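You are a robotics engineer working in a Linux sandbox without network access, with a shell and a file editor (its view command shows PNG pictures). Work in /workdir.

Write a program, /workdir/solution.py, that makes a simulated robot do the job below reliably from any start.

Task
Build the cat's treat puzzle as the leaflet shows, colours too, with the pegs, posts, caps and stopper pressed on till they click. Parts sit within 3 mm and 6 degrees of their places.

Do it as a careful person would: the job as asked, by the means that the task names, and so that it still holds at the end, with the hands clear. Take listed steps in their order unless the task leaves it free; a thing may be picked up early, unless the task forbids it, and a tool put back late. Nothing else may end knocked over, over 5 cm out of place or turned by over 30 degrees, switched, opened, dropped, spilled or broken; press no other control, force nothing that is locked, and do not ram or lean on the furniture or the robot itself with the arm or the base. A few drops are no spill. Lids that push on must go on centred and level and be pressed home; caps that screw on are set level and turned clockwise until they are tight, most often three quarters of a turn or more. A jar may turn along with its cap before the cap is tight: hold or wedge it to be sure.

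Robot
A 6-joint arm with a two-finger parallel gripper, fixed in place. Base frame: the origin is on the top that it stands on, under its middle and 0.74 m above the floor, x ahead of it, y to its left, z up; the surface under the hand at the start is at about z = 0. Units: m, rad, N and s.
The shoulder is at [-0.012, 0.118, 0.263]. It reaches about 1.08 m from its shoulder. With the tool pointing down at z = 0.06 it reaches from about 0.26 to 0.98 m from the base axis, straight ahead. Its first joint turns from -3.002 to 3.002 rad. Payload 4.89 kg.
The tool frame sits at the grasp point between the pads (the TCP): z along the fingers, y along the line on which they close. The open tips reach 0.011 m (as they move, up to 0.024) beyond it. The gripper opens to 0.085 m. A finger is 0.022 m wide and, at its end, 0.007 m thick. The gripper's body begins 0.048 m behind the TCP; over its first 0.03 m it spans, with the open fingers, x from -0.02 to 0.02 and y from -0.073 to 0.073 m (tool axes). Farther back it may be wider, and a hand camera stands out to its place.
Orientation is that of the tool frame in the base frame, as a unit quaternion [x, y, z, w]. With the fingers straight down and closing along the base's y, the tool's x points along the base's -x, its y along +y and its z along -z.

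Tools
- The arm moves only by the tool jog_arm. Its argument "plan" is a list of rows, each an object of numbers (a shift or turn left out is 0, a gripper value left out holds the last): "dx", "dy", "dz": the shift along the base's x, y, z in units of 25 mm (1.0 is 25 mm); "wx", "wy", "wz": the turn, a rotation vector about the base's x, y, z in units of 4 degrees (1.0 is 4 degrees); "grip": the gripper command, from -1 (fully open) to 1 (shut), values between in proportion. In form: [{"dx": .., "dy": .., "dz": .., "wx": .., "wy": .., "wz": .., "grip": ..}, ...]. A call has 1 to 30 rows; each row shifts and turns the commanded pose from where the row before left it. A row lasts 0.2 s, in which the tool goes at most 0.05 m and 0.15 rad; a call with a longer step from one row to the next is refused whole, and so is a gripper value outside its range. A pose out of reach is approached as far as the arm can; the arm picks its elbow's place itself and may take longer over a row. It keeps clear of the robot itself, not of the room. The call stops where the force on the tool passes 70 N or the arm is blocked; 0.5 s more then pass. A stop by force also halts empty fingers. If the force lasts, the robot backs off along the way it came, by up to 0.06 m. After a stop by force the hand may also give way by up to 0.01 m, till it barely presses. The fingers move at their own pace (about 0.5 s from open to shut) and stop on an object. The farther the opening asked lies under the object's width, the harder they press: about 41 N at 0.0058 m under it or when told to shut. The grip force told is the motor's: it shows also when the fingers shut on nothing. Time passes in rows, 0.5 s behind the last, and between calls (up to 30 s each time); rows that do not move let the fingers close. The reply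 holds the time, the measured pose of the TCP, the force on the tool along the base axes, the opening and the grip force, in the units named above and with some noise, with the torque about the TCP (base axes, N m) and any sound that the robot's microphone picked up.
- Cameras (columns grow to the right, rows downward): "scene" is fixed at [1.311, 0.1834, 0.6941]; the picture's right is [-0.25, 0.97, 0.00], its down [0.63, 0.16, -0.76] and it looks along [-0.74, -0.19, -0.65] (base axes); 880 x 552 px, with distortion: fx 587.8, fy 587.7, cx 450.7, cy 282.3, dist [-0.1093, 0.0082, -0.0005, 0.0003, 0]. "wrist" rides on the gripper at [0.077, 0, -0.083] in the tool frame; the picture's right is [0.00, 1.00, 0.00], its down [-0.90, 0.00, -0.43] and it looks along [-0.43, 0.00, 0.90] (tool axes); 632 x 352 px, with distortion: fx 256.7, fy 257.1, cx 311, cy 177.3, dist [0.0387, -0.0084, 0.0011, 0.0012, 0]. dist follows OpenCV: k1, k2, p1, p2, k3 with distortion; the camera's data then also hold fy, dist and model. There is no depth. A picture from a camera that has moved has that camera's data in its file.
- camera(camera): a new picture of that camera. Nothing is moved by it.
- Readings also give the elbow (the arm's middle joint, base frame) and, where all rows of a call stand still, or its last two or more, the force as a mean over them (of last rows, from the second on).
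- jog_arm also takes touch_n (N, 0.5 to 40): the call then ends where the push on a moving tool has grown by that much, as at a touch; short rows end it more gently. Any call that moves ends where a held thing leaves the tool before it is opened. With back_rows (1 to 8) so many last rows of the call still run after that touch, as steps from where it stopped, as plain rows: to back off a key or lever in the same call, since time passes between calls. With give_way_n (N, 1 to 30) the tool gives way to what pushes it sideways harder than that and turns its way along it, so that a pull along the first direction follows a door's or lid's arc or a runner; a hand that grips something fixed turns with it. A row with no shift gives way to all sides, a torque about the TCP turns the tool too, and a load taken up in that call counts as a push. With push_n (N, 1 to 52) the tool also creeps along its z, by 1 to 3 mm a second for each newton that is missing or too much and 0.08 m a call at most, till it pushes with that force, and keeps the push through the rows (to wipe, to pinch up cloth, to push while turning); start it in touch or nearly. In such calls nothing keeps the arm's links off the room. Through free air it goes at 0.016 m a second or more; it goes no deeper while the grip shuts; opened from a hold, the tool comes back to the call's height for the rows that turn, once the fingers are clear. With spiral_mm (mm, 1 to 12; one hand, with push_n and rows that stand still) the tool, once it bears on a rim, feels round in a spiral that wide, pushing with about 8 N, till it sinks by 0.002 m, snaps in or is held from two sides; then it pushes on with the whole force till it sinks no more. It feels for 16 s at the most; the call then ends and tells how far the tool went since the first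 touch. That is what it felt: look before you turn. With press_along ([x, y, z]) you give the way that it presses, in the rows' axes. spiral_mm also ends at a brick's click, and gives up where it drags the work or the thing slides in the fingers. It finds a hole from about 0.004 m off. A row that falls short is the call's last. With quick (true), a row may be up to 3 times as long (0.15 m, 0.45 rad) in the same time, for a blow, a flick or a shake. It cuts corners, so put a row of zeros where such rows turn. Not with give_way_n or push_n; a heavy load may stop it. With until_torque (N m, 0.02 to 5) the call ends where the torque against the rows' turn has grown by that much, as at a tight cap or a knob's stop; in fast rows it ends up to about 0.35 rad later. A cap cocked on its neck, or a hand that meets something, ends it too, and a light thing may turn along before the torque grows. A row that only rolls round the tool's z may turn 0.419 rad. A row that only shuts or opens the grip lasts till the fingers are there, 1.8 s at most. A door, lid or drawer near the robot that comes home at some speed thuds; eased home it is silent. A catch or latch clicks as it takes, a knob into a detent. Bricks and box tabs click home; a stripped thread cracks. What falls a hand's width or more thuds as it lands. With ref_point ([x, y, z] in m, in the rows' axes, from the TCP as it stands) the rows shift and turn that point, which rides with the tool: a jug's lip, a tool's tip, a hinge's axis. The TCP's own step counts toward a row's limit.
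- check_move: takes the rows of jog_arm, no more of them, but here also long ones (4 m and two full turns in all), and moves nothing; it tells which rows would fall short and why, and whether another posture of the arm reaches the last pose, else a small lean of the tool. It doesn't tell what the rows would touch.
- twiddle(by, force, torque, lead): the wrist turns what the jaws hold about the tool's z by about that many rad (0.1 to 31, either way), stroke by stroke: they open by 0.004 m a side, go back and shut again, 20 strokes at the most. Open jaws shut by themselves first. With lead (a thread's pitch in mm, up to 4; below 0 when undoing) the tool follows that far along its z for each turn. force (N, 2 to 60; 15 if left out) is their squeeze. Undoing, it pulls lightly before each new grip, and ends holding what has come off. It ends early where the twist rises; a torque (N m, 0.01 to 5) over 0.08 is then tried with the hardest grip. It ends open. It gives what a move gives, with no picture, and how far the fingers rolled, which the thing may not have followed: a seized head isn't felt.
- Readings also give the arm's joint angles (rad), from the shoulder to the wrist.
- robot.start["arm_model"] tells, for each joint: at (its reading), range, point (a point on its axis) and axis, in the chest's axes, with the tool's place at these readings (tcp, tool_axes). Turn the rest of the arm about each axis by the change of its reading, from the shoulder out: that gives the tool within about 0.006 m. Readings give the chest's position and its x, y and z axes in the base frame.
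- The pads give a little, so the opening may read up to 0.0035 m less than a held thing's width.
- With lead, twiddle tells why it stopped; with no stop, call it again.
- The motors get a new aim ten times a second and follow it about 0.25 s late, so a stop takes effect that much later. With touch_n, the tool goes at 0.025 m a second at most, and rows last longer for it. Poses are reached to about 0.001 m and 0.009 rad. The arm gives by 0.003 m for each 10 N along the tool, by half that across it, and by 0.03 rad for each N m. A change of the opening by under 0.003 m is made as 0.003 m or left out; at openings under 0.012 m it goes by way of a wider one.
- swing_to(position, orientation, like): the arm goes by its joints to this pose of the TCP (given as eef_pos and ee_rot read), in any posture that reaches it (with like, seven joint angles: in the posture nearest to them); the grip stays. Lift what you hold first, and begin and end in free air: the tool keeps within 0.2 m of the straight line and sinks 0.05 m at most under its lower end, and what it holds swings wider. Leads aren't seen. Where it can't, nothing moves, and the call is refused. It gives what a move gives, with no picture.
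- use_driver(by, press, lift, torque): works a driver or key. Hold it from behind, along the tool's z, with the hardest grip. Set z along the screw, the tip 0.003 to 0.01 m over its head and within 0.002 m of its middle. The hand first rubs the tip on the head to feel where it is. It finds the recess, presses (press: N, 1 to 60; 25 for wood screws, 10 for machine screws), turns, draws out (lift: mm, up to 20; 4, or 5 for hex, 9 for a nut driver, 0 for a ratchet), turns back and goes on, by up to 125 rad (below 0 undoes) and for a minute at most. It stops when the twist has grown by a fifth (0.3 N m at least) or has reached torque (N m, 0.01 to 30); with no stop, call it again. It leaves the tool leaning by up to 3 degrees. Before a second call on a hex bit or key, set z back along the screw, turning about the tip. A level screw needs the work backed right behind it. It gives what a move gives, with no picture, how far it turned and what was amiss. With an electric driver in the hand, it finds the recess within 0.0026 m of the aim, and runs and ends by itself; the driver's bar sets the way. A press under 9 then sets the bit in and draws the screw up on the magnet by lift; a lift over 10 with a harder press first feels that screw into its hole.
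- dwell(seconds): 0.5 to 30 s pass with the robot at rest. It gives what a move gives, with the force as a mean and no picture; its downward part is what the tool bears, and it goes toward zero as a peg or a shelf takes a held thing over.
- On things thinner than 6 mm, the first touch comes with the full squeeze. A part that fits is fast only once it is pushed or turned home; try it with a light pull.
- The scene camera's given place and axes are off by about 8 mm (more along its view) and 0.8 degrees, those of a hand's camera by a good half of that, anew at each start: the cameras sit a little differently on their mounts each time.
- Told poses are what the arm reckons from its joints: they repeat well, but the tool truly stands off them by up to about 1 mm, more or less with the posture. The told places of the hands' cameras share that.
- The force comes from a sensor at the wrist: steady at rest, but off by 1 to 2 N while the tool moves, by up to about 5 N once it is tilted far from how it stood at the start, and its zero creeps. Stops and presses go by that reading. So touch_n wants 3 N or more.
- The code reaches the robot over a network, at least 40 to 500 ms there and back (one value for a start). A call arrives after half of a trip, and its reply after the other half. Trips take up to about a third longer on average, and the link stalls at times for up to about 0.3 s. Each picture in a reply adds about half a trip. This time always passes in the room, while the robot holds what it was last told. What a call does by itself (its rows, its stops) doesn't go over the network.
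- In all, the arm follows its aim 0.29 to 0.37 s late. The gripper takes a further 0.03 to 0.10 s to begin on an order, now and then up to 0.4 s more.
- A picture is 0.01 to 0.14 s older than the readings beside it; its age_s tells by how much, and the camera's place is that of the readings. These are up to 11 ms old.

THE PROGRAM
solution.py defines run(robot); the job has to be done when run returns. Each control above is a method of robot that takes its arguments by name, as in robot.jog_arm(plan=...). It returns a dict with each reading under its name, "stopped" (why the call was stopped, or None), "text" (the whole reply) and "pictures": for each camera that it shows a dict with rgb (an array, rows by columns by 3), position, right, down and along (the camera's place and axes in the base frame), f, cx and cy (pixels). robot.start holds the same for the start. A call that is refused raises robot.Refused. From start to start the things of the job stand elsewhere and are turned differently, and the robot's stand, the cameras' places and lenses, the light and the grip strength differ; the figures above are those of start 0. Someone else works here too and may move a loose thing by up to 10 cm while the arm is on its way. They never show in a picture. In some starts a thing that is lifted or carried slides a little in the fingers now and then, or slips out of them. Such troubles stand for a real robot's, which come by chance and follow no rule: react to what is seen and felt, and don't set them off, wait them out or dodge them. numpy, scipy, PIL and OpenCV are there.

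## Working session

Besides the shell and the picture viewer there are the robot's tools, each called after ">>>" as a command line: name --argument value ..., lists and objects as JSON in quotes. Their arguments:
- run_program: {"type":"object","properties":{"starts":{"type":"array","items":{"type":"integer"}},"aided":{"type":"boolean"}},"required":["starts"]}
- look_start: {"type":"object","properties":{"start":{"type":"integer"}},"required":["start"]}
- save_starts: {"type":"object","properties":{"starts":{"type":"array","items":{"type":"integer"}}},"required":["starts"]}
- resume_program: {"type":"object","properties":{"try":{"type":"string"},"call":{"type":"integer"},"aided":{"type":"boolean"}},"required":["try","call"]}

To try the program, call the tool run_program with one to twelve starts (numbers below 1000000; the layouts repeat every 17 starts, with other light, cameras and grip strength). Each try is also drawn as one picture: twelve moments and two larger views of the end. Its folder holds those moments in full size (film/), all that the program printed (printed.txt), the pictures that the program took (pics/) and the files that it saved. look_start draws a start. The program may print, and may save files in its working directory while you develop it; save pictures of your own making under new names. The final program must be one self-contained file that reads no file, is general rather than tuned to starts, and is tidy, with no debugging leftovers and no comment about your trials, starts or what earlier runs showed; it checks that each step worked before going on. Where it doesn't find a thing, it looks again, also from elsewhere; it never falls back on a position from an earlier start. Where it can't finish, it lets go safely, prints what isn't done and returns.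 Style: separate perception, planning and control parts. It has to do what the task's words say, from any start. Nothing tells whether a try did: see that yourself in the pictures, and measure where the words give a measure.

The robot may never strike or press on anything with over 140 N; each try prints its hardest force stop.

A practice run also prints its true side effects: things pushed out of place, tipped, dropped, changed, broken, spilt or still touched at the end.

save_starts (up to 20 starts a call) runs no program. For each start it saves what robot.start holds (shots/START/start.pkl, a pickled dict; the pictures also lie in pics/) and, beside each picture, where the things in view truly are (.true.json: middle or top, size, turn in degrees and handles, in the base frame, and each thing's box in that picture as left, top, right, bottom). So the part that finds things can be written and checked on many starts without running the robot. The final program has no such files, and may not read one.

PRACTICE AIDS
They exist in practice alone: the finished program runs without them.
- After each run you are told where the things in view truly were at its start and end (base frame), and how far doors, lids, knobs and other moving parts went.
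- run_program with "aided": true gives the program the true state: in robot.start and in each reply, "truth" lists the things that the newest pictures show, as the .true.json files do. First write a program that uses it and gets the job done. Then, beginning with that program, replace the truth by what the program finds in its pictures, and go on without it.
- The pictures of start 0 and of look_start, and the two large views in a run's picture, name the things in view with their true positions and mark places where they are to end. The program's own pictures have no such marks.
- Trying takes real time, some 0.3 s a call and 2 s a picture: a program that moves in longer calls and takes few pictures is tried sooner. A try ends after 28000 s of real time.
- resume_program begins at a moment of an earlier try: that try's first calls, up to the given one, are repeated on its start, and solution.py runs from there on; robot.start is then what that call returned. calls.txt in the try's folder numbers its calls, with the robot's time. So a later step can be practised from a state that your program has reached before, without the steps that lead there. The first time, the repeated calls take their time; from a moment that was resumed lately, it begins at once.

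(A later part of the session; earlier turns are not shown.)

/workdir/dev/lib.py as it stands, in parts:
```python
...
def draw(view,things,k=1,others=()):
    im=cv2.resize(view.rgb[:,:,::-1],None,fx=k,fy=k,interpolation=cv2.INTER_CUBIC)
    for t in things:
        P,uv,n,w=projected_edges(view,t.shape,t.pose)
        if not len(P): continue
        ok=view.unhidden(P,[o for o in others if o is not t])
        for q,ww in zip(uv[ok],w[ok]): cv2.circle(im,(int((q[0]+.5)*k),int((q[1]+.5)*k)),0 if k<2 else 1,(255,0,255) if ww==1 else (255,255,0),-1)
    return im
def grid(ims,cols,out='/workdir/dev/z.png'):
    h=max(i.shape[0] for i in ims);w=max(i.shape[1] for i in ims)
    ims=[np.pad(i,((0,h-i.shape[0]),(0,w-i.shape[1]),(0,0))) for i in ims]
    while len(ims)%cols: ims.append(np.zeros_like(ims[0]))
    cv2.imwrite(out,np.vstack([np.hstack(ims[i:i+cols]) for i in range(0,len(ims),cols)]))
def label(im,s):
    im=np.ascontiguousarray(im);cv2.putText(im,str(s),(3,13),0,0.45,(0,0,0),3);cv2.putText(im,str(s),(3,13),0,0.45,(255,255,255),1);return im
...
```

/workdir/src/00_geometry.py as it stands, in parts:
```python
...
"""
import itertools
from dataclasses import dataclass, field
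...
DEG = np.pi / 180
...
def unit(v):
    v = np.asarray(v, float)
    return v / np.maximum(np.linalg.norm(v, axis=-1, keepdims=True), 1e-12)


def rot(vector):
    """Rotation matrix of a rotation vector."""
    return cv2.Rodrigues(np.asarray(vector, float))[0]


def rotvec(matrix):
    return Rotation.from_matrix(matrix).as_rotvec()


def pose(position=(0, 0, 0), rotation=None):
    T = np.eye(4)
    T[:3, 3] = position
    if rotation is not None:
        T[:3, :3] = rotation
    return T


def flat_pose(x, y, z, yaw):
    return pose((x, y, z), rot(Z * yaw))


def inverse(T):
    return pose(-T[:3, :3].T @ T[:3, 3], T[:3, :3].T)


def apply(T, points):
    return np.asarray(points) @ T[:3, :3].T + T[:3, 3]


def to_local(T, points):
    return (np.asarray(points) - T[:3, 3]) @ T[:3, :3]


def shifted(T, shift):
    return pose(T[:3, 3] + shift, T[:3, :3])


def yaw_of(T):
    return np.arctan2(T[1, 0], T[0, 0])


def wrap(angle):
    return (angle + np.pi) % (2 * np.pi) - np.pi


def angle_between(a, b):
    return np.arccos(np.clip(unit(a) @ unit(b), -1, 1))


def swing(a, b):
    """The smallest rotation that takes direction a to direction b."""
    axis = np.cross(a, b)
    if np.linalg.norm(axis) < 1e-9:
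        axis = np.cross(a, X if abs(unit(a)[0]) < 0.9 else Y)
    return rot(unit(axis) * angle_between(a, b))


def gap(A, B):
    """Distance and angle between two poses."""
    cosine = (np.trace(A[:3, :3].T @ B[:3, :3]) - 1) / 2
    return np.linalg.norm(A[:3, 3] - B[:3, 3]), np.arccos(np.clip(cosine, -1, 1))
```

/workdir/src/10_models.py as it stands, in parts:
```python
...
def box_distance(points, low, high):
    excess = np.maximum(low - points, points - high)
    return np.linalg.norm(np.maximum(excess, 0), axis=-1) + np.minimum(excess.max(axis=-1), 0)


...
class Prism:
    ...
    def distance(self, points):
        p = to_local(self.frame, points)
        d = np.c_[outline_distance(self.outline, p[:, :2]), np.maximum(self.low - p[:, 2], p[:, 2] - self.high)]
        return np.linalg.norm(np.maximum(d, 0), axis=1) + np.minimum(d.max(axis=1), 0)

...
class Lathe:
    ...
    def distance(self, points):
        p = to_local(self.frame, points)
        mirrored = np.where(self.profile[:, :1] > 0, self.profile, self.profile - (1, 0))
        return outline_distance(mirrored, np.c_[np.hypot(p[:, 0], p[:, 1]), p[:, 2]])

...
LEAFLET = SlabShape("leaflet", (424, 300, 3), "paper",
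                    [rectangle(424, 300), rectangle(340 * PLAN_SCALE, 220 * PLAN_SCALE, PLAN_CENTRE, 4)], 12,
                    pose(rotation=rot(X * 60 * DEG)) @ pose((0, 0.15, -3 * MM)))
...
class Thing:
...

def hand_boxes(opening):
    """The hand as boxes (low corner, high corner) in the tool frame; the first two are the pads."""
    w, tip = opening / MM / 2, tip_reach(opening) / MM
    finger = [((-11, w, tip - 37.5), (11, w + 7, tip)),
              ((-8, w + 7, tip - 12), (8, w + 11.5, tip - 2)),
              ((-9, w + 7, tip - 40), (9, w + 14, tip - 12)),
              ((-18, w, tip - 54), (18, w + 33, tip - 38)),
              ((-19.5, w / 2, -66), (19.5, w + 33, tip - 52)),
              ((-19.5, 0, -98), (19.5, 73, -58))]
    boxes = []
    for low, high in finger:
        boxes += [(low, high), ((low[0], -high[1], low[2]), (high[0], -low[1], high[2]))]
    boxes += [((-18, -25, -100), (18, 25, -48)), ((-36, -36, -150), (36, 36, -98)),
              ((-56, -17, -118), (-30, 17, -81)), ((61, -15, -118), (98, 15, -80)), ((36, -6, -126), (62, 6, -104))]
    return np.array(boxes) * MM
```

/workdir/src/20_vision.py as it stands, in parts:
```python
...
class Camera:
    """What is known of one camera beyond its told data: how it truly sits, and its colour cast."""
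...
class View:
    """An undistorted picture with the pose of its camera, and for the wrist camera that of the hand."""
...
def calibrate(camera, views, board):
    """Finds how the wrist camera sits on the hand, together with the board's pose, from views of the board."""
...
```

View /workdir/dev/z.png

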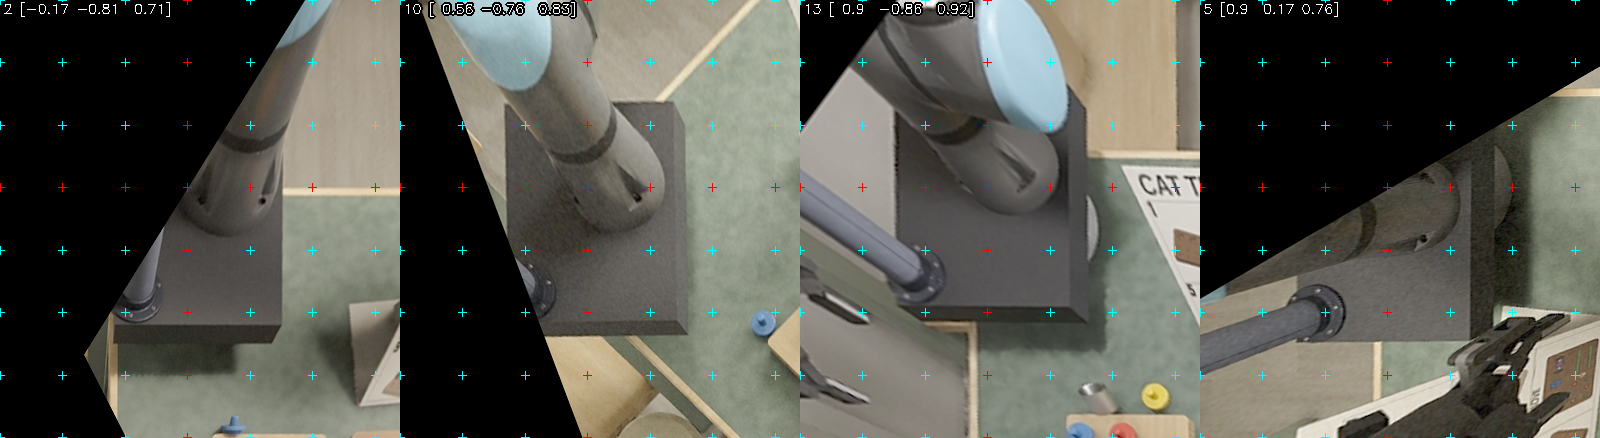

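```bash
cd /workdir; cat > src/40_motion.py <<'E'

# ======================================================================================
# Planning: the arm, clearances and paths
# ======================================================================================

DOWN = np.diag([-1.0, 1.0, -1.0])                   # fingers down, closing along the base's y
WIDE = 0.085
CAMERA_PLACE = np.array([0.077, 0.0, -0.083])       # the wrist camera in the tool frame
CAMERA_AXES = rot(Y * -25.4 * DEG) @ np.c_[Y, -X, Z]
ROW_SHIFT, ROW_TURN = 0.045, 0.14


class Arm:
    """Closed-form kinematics of the arm in its elbow-up posture, and its links as balls."""

    def __init__(self, model, chest):
        points, axes = np.array(model["point"]) + chest, np.array(model["axis"])
        self.shoulder = points[0]
        lateral = axes[1]
        in_plane = points - np.outer((points - self.shoulder) @ lateral, lateral)
        self.upper = np.linalg.norm(in_plane[3] - in_plane[1])
        self.fore = np.linalg.norm(in_plane[4] - in_plane[3])
        self.offset = (points[6] - self.shoulder) @ lateral
        self.wrist = (points[6] - points[5]) @ -axes[5]
        self.hand = (np.array(model["tcp"]) + chest - points[5]) @ axes[6]
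        self.range = np.array(model["range"])[[0, 1, 3, 4, 5, 6]] + (0.13, -0.13)

    def solve(self, poses):
        """For each tool pose: whether it is in reach, the joint angles, and the links' balls (x, y, z, radius)."""
        poses = np.asarray(poses)
        x, z = poses[:, :3, 0], poses[:, :3, 2]
        hub = poses[:, :3, 3] - self.hand * z - self.shoulder
        radius = np.hypot(hub[:, 0], hub[:, 1])
        pan = np.arctan2(hub[:, 1], hub[:, 0]) - np.arcsin(np.minimum(self.offset / radius, 1))
        out = np.c_[np.cos(pan), np.sin(pan), 0 * pan]
        side = np.cross(Z, out)
        link = unit(np.cross(z, side))
        knee = hub - self.wrist * link
        reach, height = (knee * out).sum(axis=1), knee[:, 2]
        cosine = (reach ** 2 + height ** 2 - self.upper ** 2 - self.fore ** 2) / (2 * self.upper * self.fore)
        elbow = np.arccos(np.clip(cosine, -1, 1))
        lift = np.arctan2(reach, height) - np.arctan2(self.fore * np.sin(elbow), self.upper + self.fore * np.cos(elbow))
        pitch = lift + elbow - np.arctan2(-link[:, 2], (link * out).sum(axis=1))
        swivel = np.arccos(np.clip((z * side).sum(axis=1), -1, 1))
        roll = np.arctan2(-(x * np.cross(z, link)).sum(axis=1), -(x * link).sum(axis=1))
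        joints = np.c_[pan, lift, elbow, pitch, swivel, roll]
        fine = ((joints > self.range[:, 0]) & (joints < self.range[:, 1])).all(axis=1)
        fine &= (radius > self.offset + 0.03) & (np.abs(np.cos(swivel)) < 0.94)
        bend = self.upper * (np.sin(lift)[:, None] * out + np.cos(lift)[:, None] * Z)
        links = [(0.138 * side, 0.138 * side + bend, 0.058, 12), (bend + 0.007 * side, knee - 0.127 * side, 0.05, 10),
                 (knee - 0.16 * side, knee, 0.046, 5), (knee - 0.025 * link, hub, 0.046, 4),
                 (hub - 0.025 * z, hub + 0.08 * z, 0.046, 4)]
        balls = [np.c_[self.shoulder + a + t * (b - a), np.full(len(poses), r)]
                 for a, b, r, count in links for t in np.linspace(0, 1, count)]
        return fine, joints, np.stack(balls, axis=1)


@functools.lru_cache(maxsize=None)
def hand_cloud(opening):
    """Points on the hand's edges and faces in the tool frame."""
    points = []
    for low, high in hand_boxes(opening):
        counts = np.ceil((high - low) / (0.008 if high[2] > 0 else 0.016)).astype(int) + 1
        index = np.indices(counts).reshape(3, -1).T
        points.append((low + index / (counts - 1) * (high - low))[((index == 0) | (index == counts - 1)).any(axis=1)])
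    return np.concatenate(points)


STAND = [((-0.14, -0.235, 0), (0.15, 0.145, 0.105)), ((-0.125, -0.205, 0), (-0.055, -0.135, 1.0)),
         ((-0.005, -0.065, 0), (0.125, 0.065, 0.33))]


class Room:
    """The things on the table as obstacles to the arm."""

    def __init__(self, arm, things):
        self.arm = arm
        self.parts = [t for t in things if isinstance(t.shape, PartShape)]
        self.slabs = [t for t in things if isinstance(t.shape, SlabShape)]
        self.tall = [t for t in self.slabs if t.shape is LEAFLET]

    def arm_room(self, poses):
        """Least gap between the links and what stands tall, or the hand and the arm; -1 out of reach."""
        fine, _, balls = self.arm.solve(poses)
        room = (balls[..., 2] - balls[..., 3] - 0.07).min(axis=1)
        for thing in self.tall:
            room = np.minimum(room, (thing.distance(balls[..., :3]) - balls[..., 3]).min(axis=1))
        for low, high in STAND:
            room = np.minimum(room, (box_distance(balls[:, 22:, :3], np.array(low), np.array(high)) - balls[:, 22:, 3]).min(axis=1))
        lens = (np.asarray(poses) @ np.r_[CAMERA_PLACE - 0.016 * Z, 1])[:, None, :3]
        outer = np.concatenate([balls[:, 27:], np.concatenate([lens, np.full((len(lens), 1, 1), 0.025)], axis=2)], axis=1)
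        for inner, rest in ((balls[:, :12], outer), (balls[:, 12:22], outer[:, -2:])):
            between = np.linalg.norm(inner[:, :, None, :3] - rest[:, None, :, :3], axis=3)
            room = np.minimum(room, (between - inner[:, :, None, 3] - rest[:, None, :, 3]).min(axis=(1, 2)) + 0.01)
        return np.where(fine, room, -1.0)

    def hand_room(self, tool, opening, enough=0.03):
        """Least gaps between the hand and the parts, and between the hand and what they rest on or beside."""
        points = apply(tool, hand_cloud(round(opening, 3)))
        low = points[:, 2].min()
        ground = min([low, enough] + [t.distance(points).min() for t in (self.slabs if low < 0.025 + enough else self.tall)])
        if np.hypot(*tool[:2, 3]) < 0.5:
            ground = min([ground] + [box_distance(points, np.array(a), np.array(b)).min() - 0.005 for a, b in STAND])
        boxes, room = hand_boxes(opening)[:, :, None], enough
        for part in self.parts if low < 0.125 + enough else ():
            if box_distance(to_local(tool, part.centre), boxes[:, 0], boxes[:, 1]).min() < part.shape.radius + room:
                skin = apply(inverse(tool) @ part.pose, part.shape.skin)
                room = min(room, box_distance(skin, boxes[:, 0], boxes[:, 1]).min())
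        return room, ground

    def load_room(self, load, enough=0.03):
        """Least gap between a carried part and everything else."""
        points = apply(load.pose, load.shape.skin)
        near = [t for t in self.parts if np.linalg.norm(t.centre - load.centre) < t.shape.radius + load.shape.radius + enough]
        return min([points[:, 2].min(), enough] + [t.distance(points).min() for t in self.slabs + near])

    def free_room(self, tool, opening, load=None):
        """Least gap around the hand and its load (a Thing given in the tool frame)."""
        room = min(self.hand_room(tool, opening))
        return min(room, self.load_room(Thing(load.shape, tool @ load.pose))) if load else room


def lean_and_yaw(R):
    """Splits a tool orientation into its lean from pointing down (a rotation vector) and its yaw."""
    lean = swing(-Z, R[:, 2])
    return rotvec(lean), yaw_of(lean.T @ R @ DOWN)


def tool_rotation(yaw, lean=(0, 0, 0)):
    return rot(lean) @ rot(Z * yaw) @ DOWN


def glide(start, goal, laps=0, pivot=None):
    """Poses from start to goal, a row apart, straight or round a pivot; the yaw may go the long way round."""
    (lean0, yaw0), (lean1, yaw1) = lean_and_yaw(start[:3, :3]), lean_and_yaw(goal[:3, :3])
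    turn = wrap(yaw1 - yaw0) + 2 * np.pi * laps
    t = np.linspace(0, 1, 241)[:, None]
    places = start[:3, 3] + t * (goal[:3, 3] - start[:3, 3])
    if pivot is not None:
        a, b = (np.log(complex(*(T[:2, 3] - pivot[:2]))) for T in (start, goal))
        arc = np.exp(a + t[:, 0] * (b - a))
        places[:, :2] = np.c_[arc.real, arc.imag] + pivot[:2]
    turns = Rotation.from_rotvec(lean0 + t * (lean1 - lean0)) * Rotation.from_rotvec((yaw0 + t * turn) * Z)
    effort = np.maximum(np.linalg.norm(np.diff(places, axis=0), axis=1) / ROW_SHIFT,
                        (turns[1:] * turns[:-1].inv()).magnitude() / ROW_TURN)
    count = int(np.ceil(effort.max() * len(effort) * 0.999))
    picks = np.round(np.arange(1, count + 1) * 240 / max(count, 1)).astype(int)
    return [pose(places[k], turns[k].as_matrix() @ DOWN) for k in picks]


def plan_path(room, start, goal, opening, load=None, margin=0.018):
    """Legs (lists of poses) of a clear way from start to goal, as low and direct as possible; None if there is none."""
    ends = np.array([start, goal])
    arm_ends, hand_ends = room.arm_room(ends), [room.free_room(T, opening, load) for T in ends]
    if arm_ends[1] < 0 or hand_ends[1] < 0:
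        return None

    def is_clear(leg, first):
        poses = np.array([first] + leg)
        near = 2 * np.linalg.norm(poses[:, None, :3, 3] - ends[:, :3, 3], axis=2) / 5
        turned = np.array([[gap(T, end)[1] for end in ends] for T in poses]) * 0.03
        arm_need = np.minimum(0.012, (arm_ends - 0.003 + (near + turned) / 8).min(axis=1))
        hand_need = np.minimum(margin, (np.array(hand_ends) - 0.002 + (near + turned) / 2).min(axis=1))
        return (np.abs(np.diff(room.arm.solve(poses)[1], axis=0)).max(initial=0) < 0.6
                and (room.arm_room(poses) >= arm_need)[1:].all()
                and all(room.free_room(T, opening, load) >= need for T, need in zip(leg, hand_need[1:])))

    roll = room.arm.solve(ends)[1][:, [0, 5]] @ (1, -1)
    laps = round((roll[1] - roll[0] - wrap(lean_and_yaw(goal[:3, :3])[1] - lean_and_yaw(start[:3, :3])[1])) / (2 * np.pi))
    top = max(start[2, 3], goal[2, 3])
    for height in [None, top] + [h for h in np.arange(0.09, 0.48, 0.03) if h > top + 0.01]:
        a, b = (T if height is None else shifted(T, Z * (height - T[2, 3])) for T in ends)
        rise, fall = glide(start, a), glide(b, goal)
        if is_clear(rise, start) and is_clear(fall, b):
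            for pivot in (None, room.arm.shoulder):
                cross = glide(a, b, laps, pivot)
                if is_clear(cross, a):
                    return [leg for leg in (rise, cross, fall) if leg]
    return None


def travel(arm, start, goals):
    """A rough count of the rows from a pose to each of several."""
    joints = arm.solve(np.array([start, *goals]))[1]
    shift = np.linalg.norm(np.array(goals)[:, :3, 3] - start[:3, 3], axis=1)
    return np.maximum(shift / ROW_SHIFT, np.abs(joints[1:, 3:] - joints[0, 3:]).max(axis=1) / ROW_TURN)


def view_poses(room, start, eye, points, yaws=None):
    """Tool poses that put the wrist camera at or over a place and show the points beside the fingers, best first."""
    options, target = [], points.mean(axis=0)
    if yaws is None:
        yaws = lean_and_yaw(start[:3, :3])[1] + np.arange(12) * 30 * DEG
    for rise, yaw, slack in itertools.product((0, 0.025, 0.05, 0.08, 0.12), yaws, (0.0, 0.2, 0.55)):
        place, R = eye + rise * Z, tool_rotation(yaw)
        aim, sight = R @ CAMERA_AXES @ unit((0, -0.17, 1)), target - place
        error = rotvec(swing(aim, sight))
        R = rot(unit(error) * max(np.linalg.norm(error) - slack, 0)) @ R
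        seen = (points - place) @ R @ CAMERA_AXES
        u, v = (seen[:, :2] / np.maximum(seen[:, 2:], 1e-3)).T
        shown = (np.abs(u) < 1.05) & (v > -0.6) & (v < np.where(np.abs(u) < 0.27, 0.55, 0.09))
        options.append((pose(place - R @ CAMERA_PLACE, R), 12 * rise + 6 * (1 - shown.mean()) + angle_between(R[:, 2], -Z)))
    poses = np.array([T for T, _ in options])
    cost = np.array([c for _, c in options]) + 0.04 * travel(room.arm, start, poses)
    cost[room.arm_room(poses) < 0.015] = np.inf
    for k in np.argsort(cost):
        if np.isfinite(cost[k]) and room.free_room(poses[k], WIDE) > 0.018:
            yield poses[k]

E
sed -i 's/^import itertools/import functools\nimport itertools/' src/00_geometry.py
sed -i 's/^def hand_boxes/@functools.lru_cache(maxsize=None)\ndef hand_boxes/' src/10_models.py
cat > dev/a.py <<'E'
exec(open('/workdir/dev/lib.py').read())
for s in (0,5,12,16):
    d=pickle.load(open(f'shots/{s}/start.pkl','rb'));arm=Arm(d['arm_model'],np.array(d['chest position']))
    T=pose(d['eef_pos'],Rotation.from_quat(d['ee_rot']).as_matrix())
    print(np.array([arm.upper,arm.fore,arm.offset,arm.wrist,arm.hand])*1e3,arm.solve([T])[1],d['joint angles'])
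L=pickle.load(open('runs/004_start0/log.pkl','rb'));cam=Camera()
MT=pose(CAMERA_PLACE,CAMERA_AXES)
vs=[View(l['pictures']['wrist'],cam) for l in L]
for v in vs: v.tool=v.told@inverse(MT);v.opening=.085
print(np.c_[vs[0].told[:3,:3],CAMERA_AXES])
B=calibrate(cam,[vs[i] for i in (0,1,2,3,9,10)],flat_pose(.608,-.071,0,45*DEG));print(B.score,cam.mount[:3,3]*1e3,B.pose[:3,3]*1e3)
leaf=Thing(LEAFLET,B.pose@flat_pose(.035,.214,.004,1*DEG));room=Room(arm,[leaf])
for i,v in enumerate(vs):
    p=glide(vs[max(i-1,0)].tool,v.tool) or [v.tool]
    print(i,arm.solve([v.tool])[1],'arm',(room.arm_room(p).min()*1e3).round(),'hand',round(min(room.free_room(T,.085) for T in p)*1e3))
grid([label(draw(vs[i],[leaf,B]),i) for i in (0,2,4,5,8,9,10,11)],4)
cv2.imwrite('dev/z.png',cv2.resize(cv2.imread('dev/z.png'),None,fx=.7,fy=.7,interpolation=cv2.INTER_AREA))
E
python3 dev/a.py
```

```text
[425.02 392.   134.05 100.04 241.97] [[0.55 0.27 1.72 1.99 1.57 0.55]] [0.548, 0.271, 0.0, 1.716, 1.986, 1.571, 0.548]
[425.07 392.01 133.9   99.98 242.09] [[-0.67 -0.16  2.17  2.01  1.57 -0.67]] [-0.674, -0.161, 0.0, 2.169, 2.009, 1.571, -0.674]
[425.   391.95 133.95 100.01 242.  ] [[-0.6  -0.    1.82  1.81  1.57 -0.6 ]] [-0.595, -0.003, 0.0, 1.817, 1.813, 1.571, -0.595]
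[425.06 392.02 134.   100.02 242.07] [[-1.02 -0.18  2.22  2.05  1.57 -1.02]] [-1.025, -0.176, 0.0, 2.222, 2.046, 1.571, -1.025]
[[ 0.71  0.71  0.    0.   -0.9  -0.43]
 [ 0.71 -0.71 -0.01  1.    0.    0.  ]
 [-0.    0.01 -1.    0.   -0.43  0.9 ]]
0.937252016508988 [-0.84  6.21  6.66] [607.62 -71.5   -0.63]
0 [[-0.45  0.44  1.38  1.4   1.44  0.3 ]] arm 54.0 hand 30
1 [[-0.46  0.62  1.6   1.81  1.44  0.3 ]] arm 43.0 hand 30
2 [[-0.95  0.3   1.79  1.66  1.64 -0.16]] arm -2.0 hand 30
3 [[-0.98  0.35  2.12  2.47  1.57 -0.2 ]] arm -5.0 hand 30
4 [[-1.07  0.02  2.54  2.57  1.57 -0.29]] arm -14.0 hand 30
5 [[-0.11  1.03  0.66  1.34  1.3   0.64]] arm -0.0 hand 30
6 [[0.01 0.67 1.49 2.17 1.58 0.79]] arm 62.0 hand 30
7 [[0.09 0.85 1.16 2.01 1.58 0.08]] arm 89.0 hand 30
8 [[-0.18  0.55  1.83  2.6   1.29 -0.93]] arm 82.0 hand 30
9 [[-0.43  0.31  2.    2.31  1.57 -1.22]] arm 63.0 hand 30
10 [[-0.39  0.39  1.88  2.27  1.58 -2.75]] arm 63.0 hand 30
11 [[-0.38  0.18  1.74  1.52  1.4  -2.77]] arm 67.0 hand 30
```

View /workdir/dev/z.png

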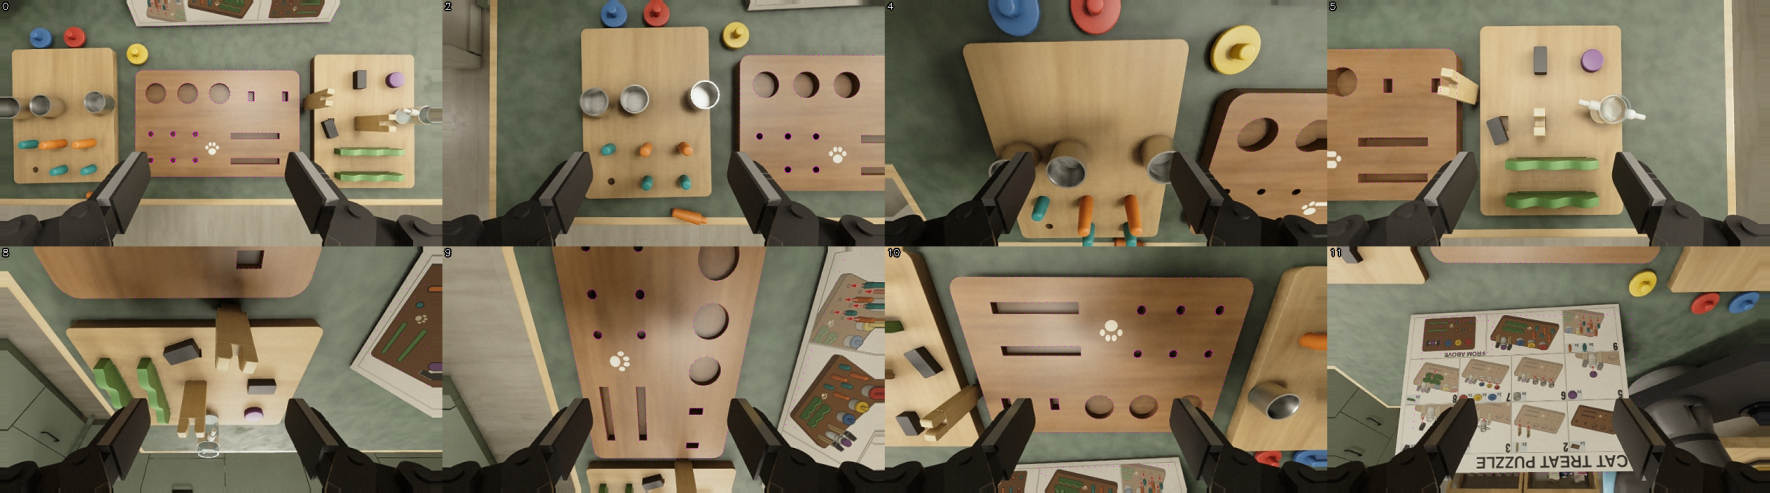

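```bash
cd /workdir; ls -la . src dev runs | head -100
```

```text
.:
total 40
drwxr-xr-x  8 agent agent 4096 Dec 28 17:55 .
drwxr-xr-x 22 root  root  4096 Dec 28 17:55 ..
drwxr-xr-x  2 agent agent 4096 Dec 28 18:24 dev
drwxr-xr-x  2 agent agent 4096 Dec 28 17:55 pics
drwxr-xr-x  8 agent agent 4096 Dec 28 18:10 runs
drwxr-xr-x 29 agent agent 4096 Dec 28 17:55 shots
-rw-r--r--  1 agent agent 4083 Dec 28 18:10 solution.py
drwxr-xr-x  2 agent agent 4096 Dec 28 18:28 src
drwxr-xr-x  3 agent agent 4096 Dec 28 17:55 start0

dev:
total 72772
drwxr-xr-x 2 agent agent     4096 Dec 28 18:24 .
drwxr-xr-x 8 agent agent     4096 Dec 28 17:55 ..
-rw-r--r-- 1 agent agent     1200 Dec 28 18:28 a.py
-rw-r--r-- 1 agent agent      440 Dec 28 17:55 cal5.pkl
-rw-r--r-- 1 agent agent     3908 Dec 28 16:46 calib0.py
-rw-r--r-- 1 agent agent     3599 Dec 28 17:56 explib.py
-rw-r--r-- 1 agent agent     1231 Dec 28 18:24 lib.py
-rw-r--r-- 1 agent agent 36011362 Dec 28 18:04 log6.pkl
-rw-r--r-- 1 agent agent 24917129 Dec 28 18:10 log7.pkl
-rw-r--r-- 1 agent agent  2765362 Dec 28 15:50 m0.png
-rw-r--r-- 1 agent agent  2862718 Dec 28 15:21 m1.png
-rw-r--r-- 1 agent agent  3088842 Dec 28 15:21 m2.png
-rw-r--r-- 1 agent agent  2830339 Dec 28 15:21 m3.png
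-rw-r--r-- 1 agent agent   754911 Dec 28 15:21 m4.png
-rw-r--r-- 1 agent agent      583 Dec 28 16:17 mont.py
-rw-r--r-- 1 agent agent      127 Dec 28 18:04 pr.sh
-rw-r--r-- 1 agent agent     1043 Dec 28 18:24 t_scene.py
-rw-r--r-- 1 agent agent      715 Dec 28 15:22 tr.py
-rw-r--r-- 1 agent agent  1223983 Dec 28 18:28 z.png

runs:
total 32
drwxr-xr-x 8 agent agent 4096 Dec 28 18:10 .
drwxr-xr-x 8 agent agent 4096 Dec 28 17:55 ..
drwxr-xr-x 3 agent agent 4096 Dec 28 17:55 002_start16
drwxr-xr-x 2 agent agent 4096 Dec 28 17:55 004_start0
drwxr-xr-x 2 agent agent 4096 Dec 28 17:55 005_start5
drwxr-xr-x 4 agent agent 4096 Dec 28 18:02 006_start5
drwxr-xr-x 4 agent agent 4096 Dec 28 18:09 007_start5
drwxr-xr-x 3 agent agent 4096 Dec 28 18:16 008_start5

src:
total 64
drwxr-xr-x 2 agent agent  4096 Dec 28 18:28 .
drwxr-xr-x 8 agent agent  4096 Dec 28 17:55 ..
-rw-r--r-- 1 agent agent  2192 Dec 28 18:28 00_geometry.py
-rw-r--r-- 1 agent agent 18221 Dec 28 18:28 10_models.py
-rw-r--r-- 1 agent agent 17242 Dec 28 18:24 20_vision.py
-rw-r--r-- 1 agent agent 11827 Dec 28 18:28 40_motion.py
```

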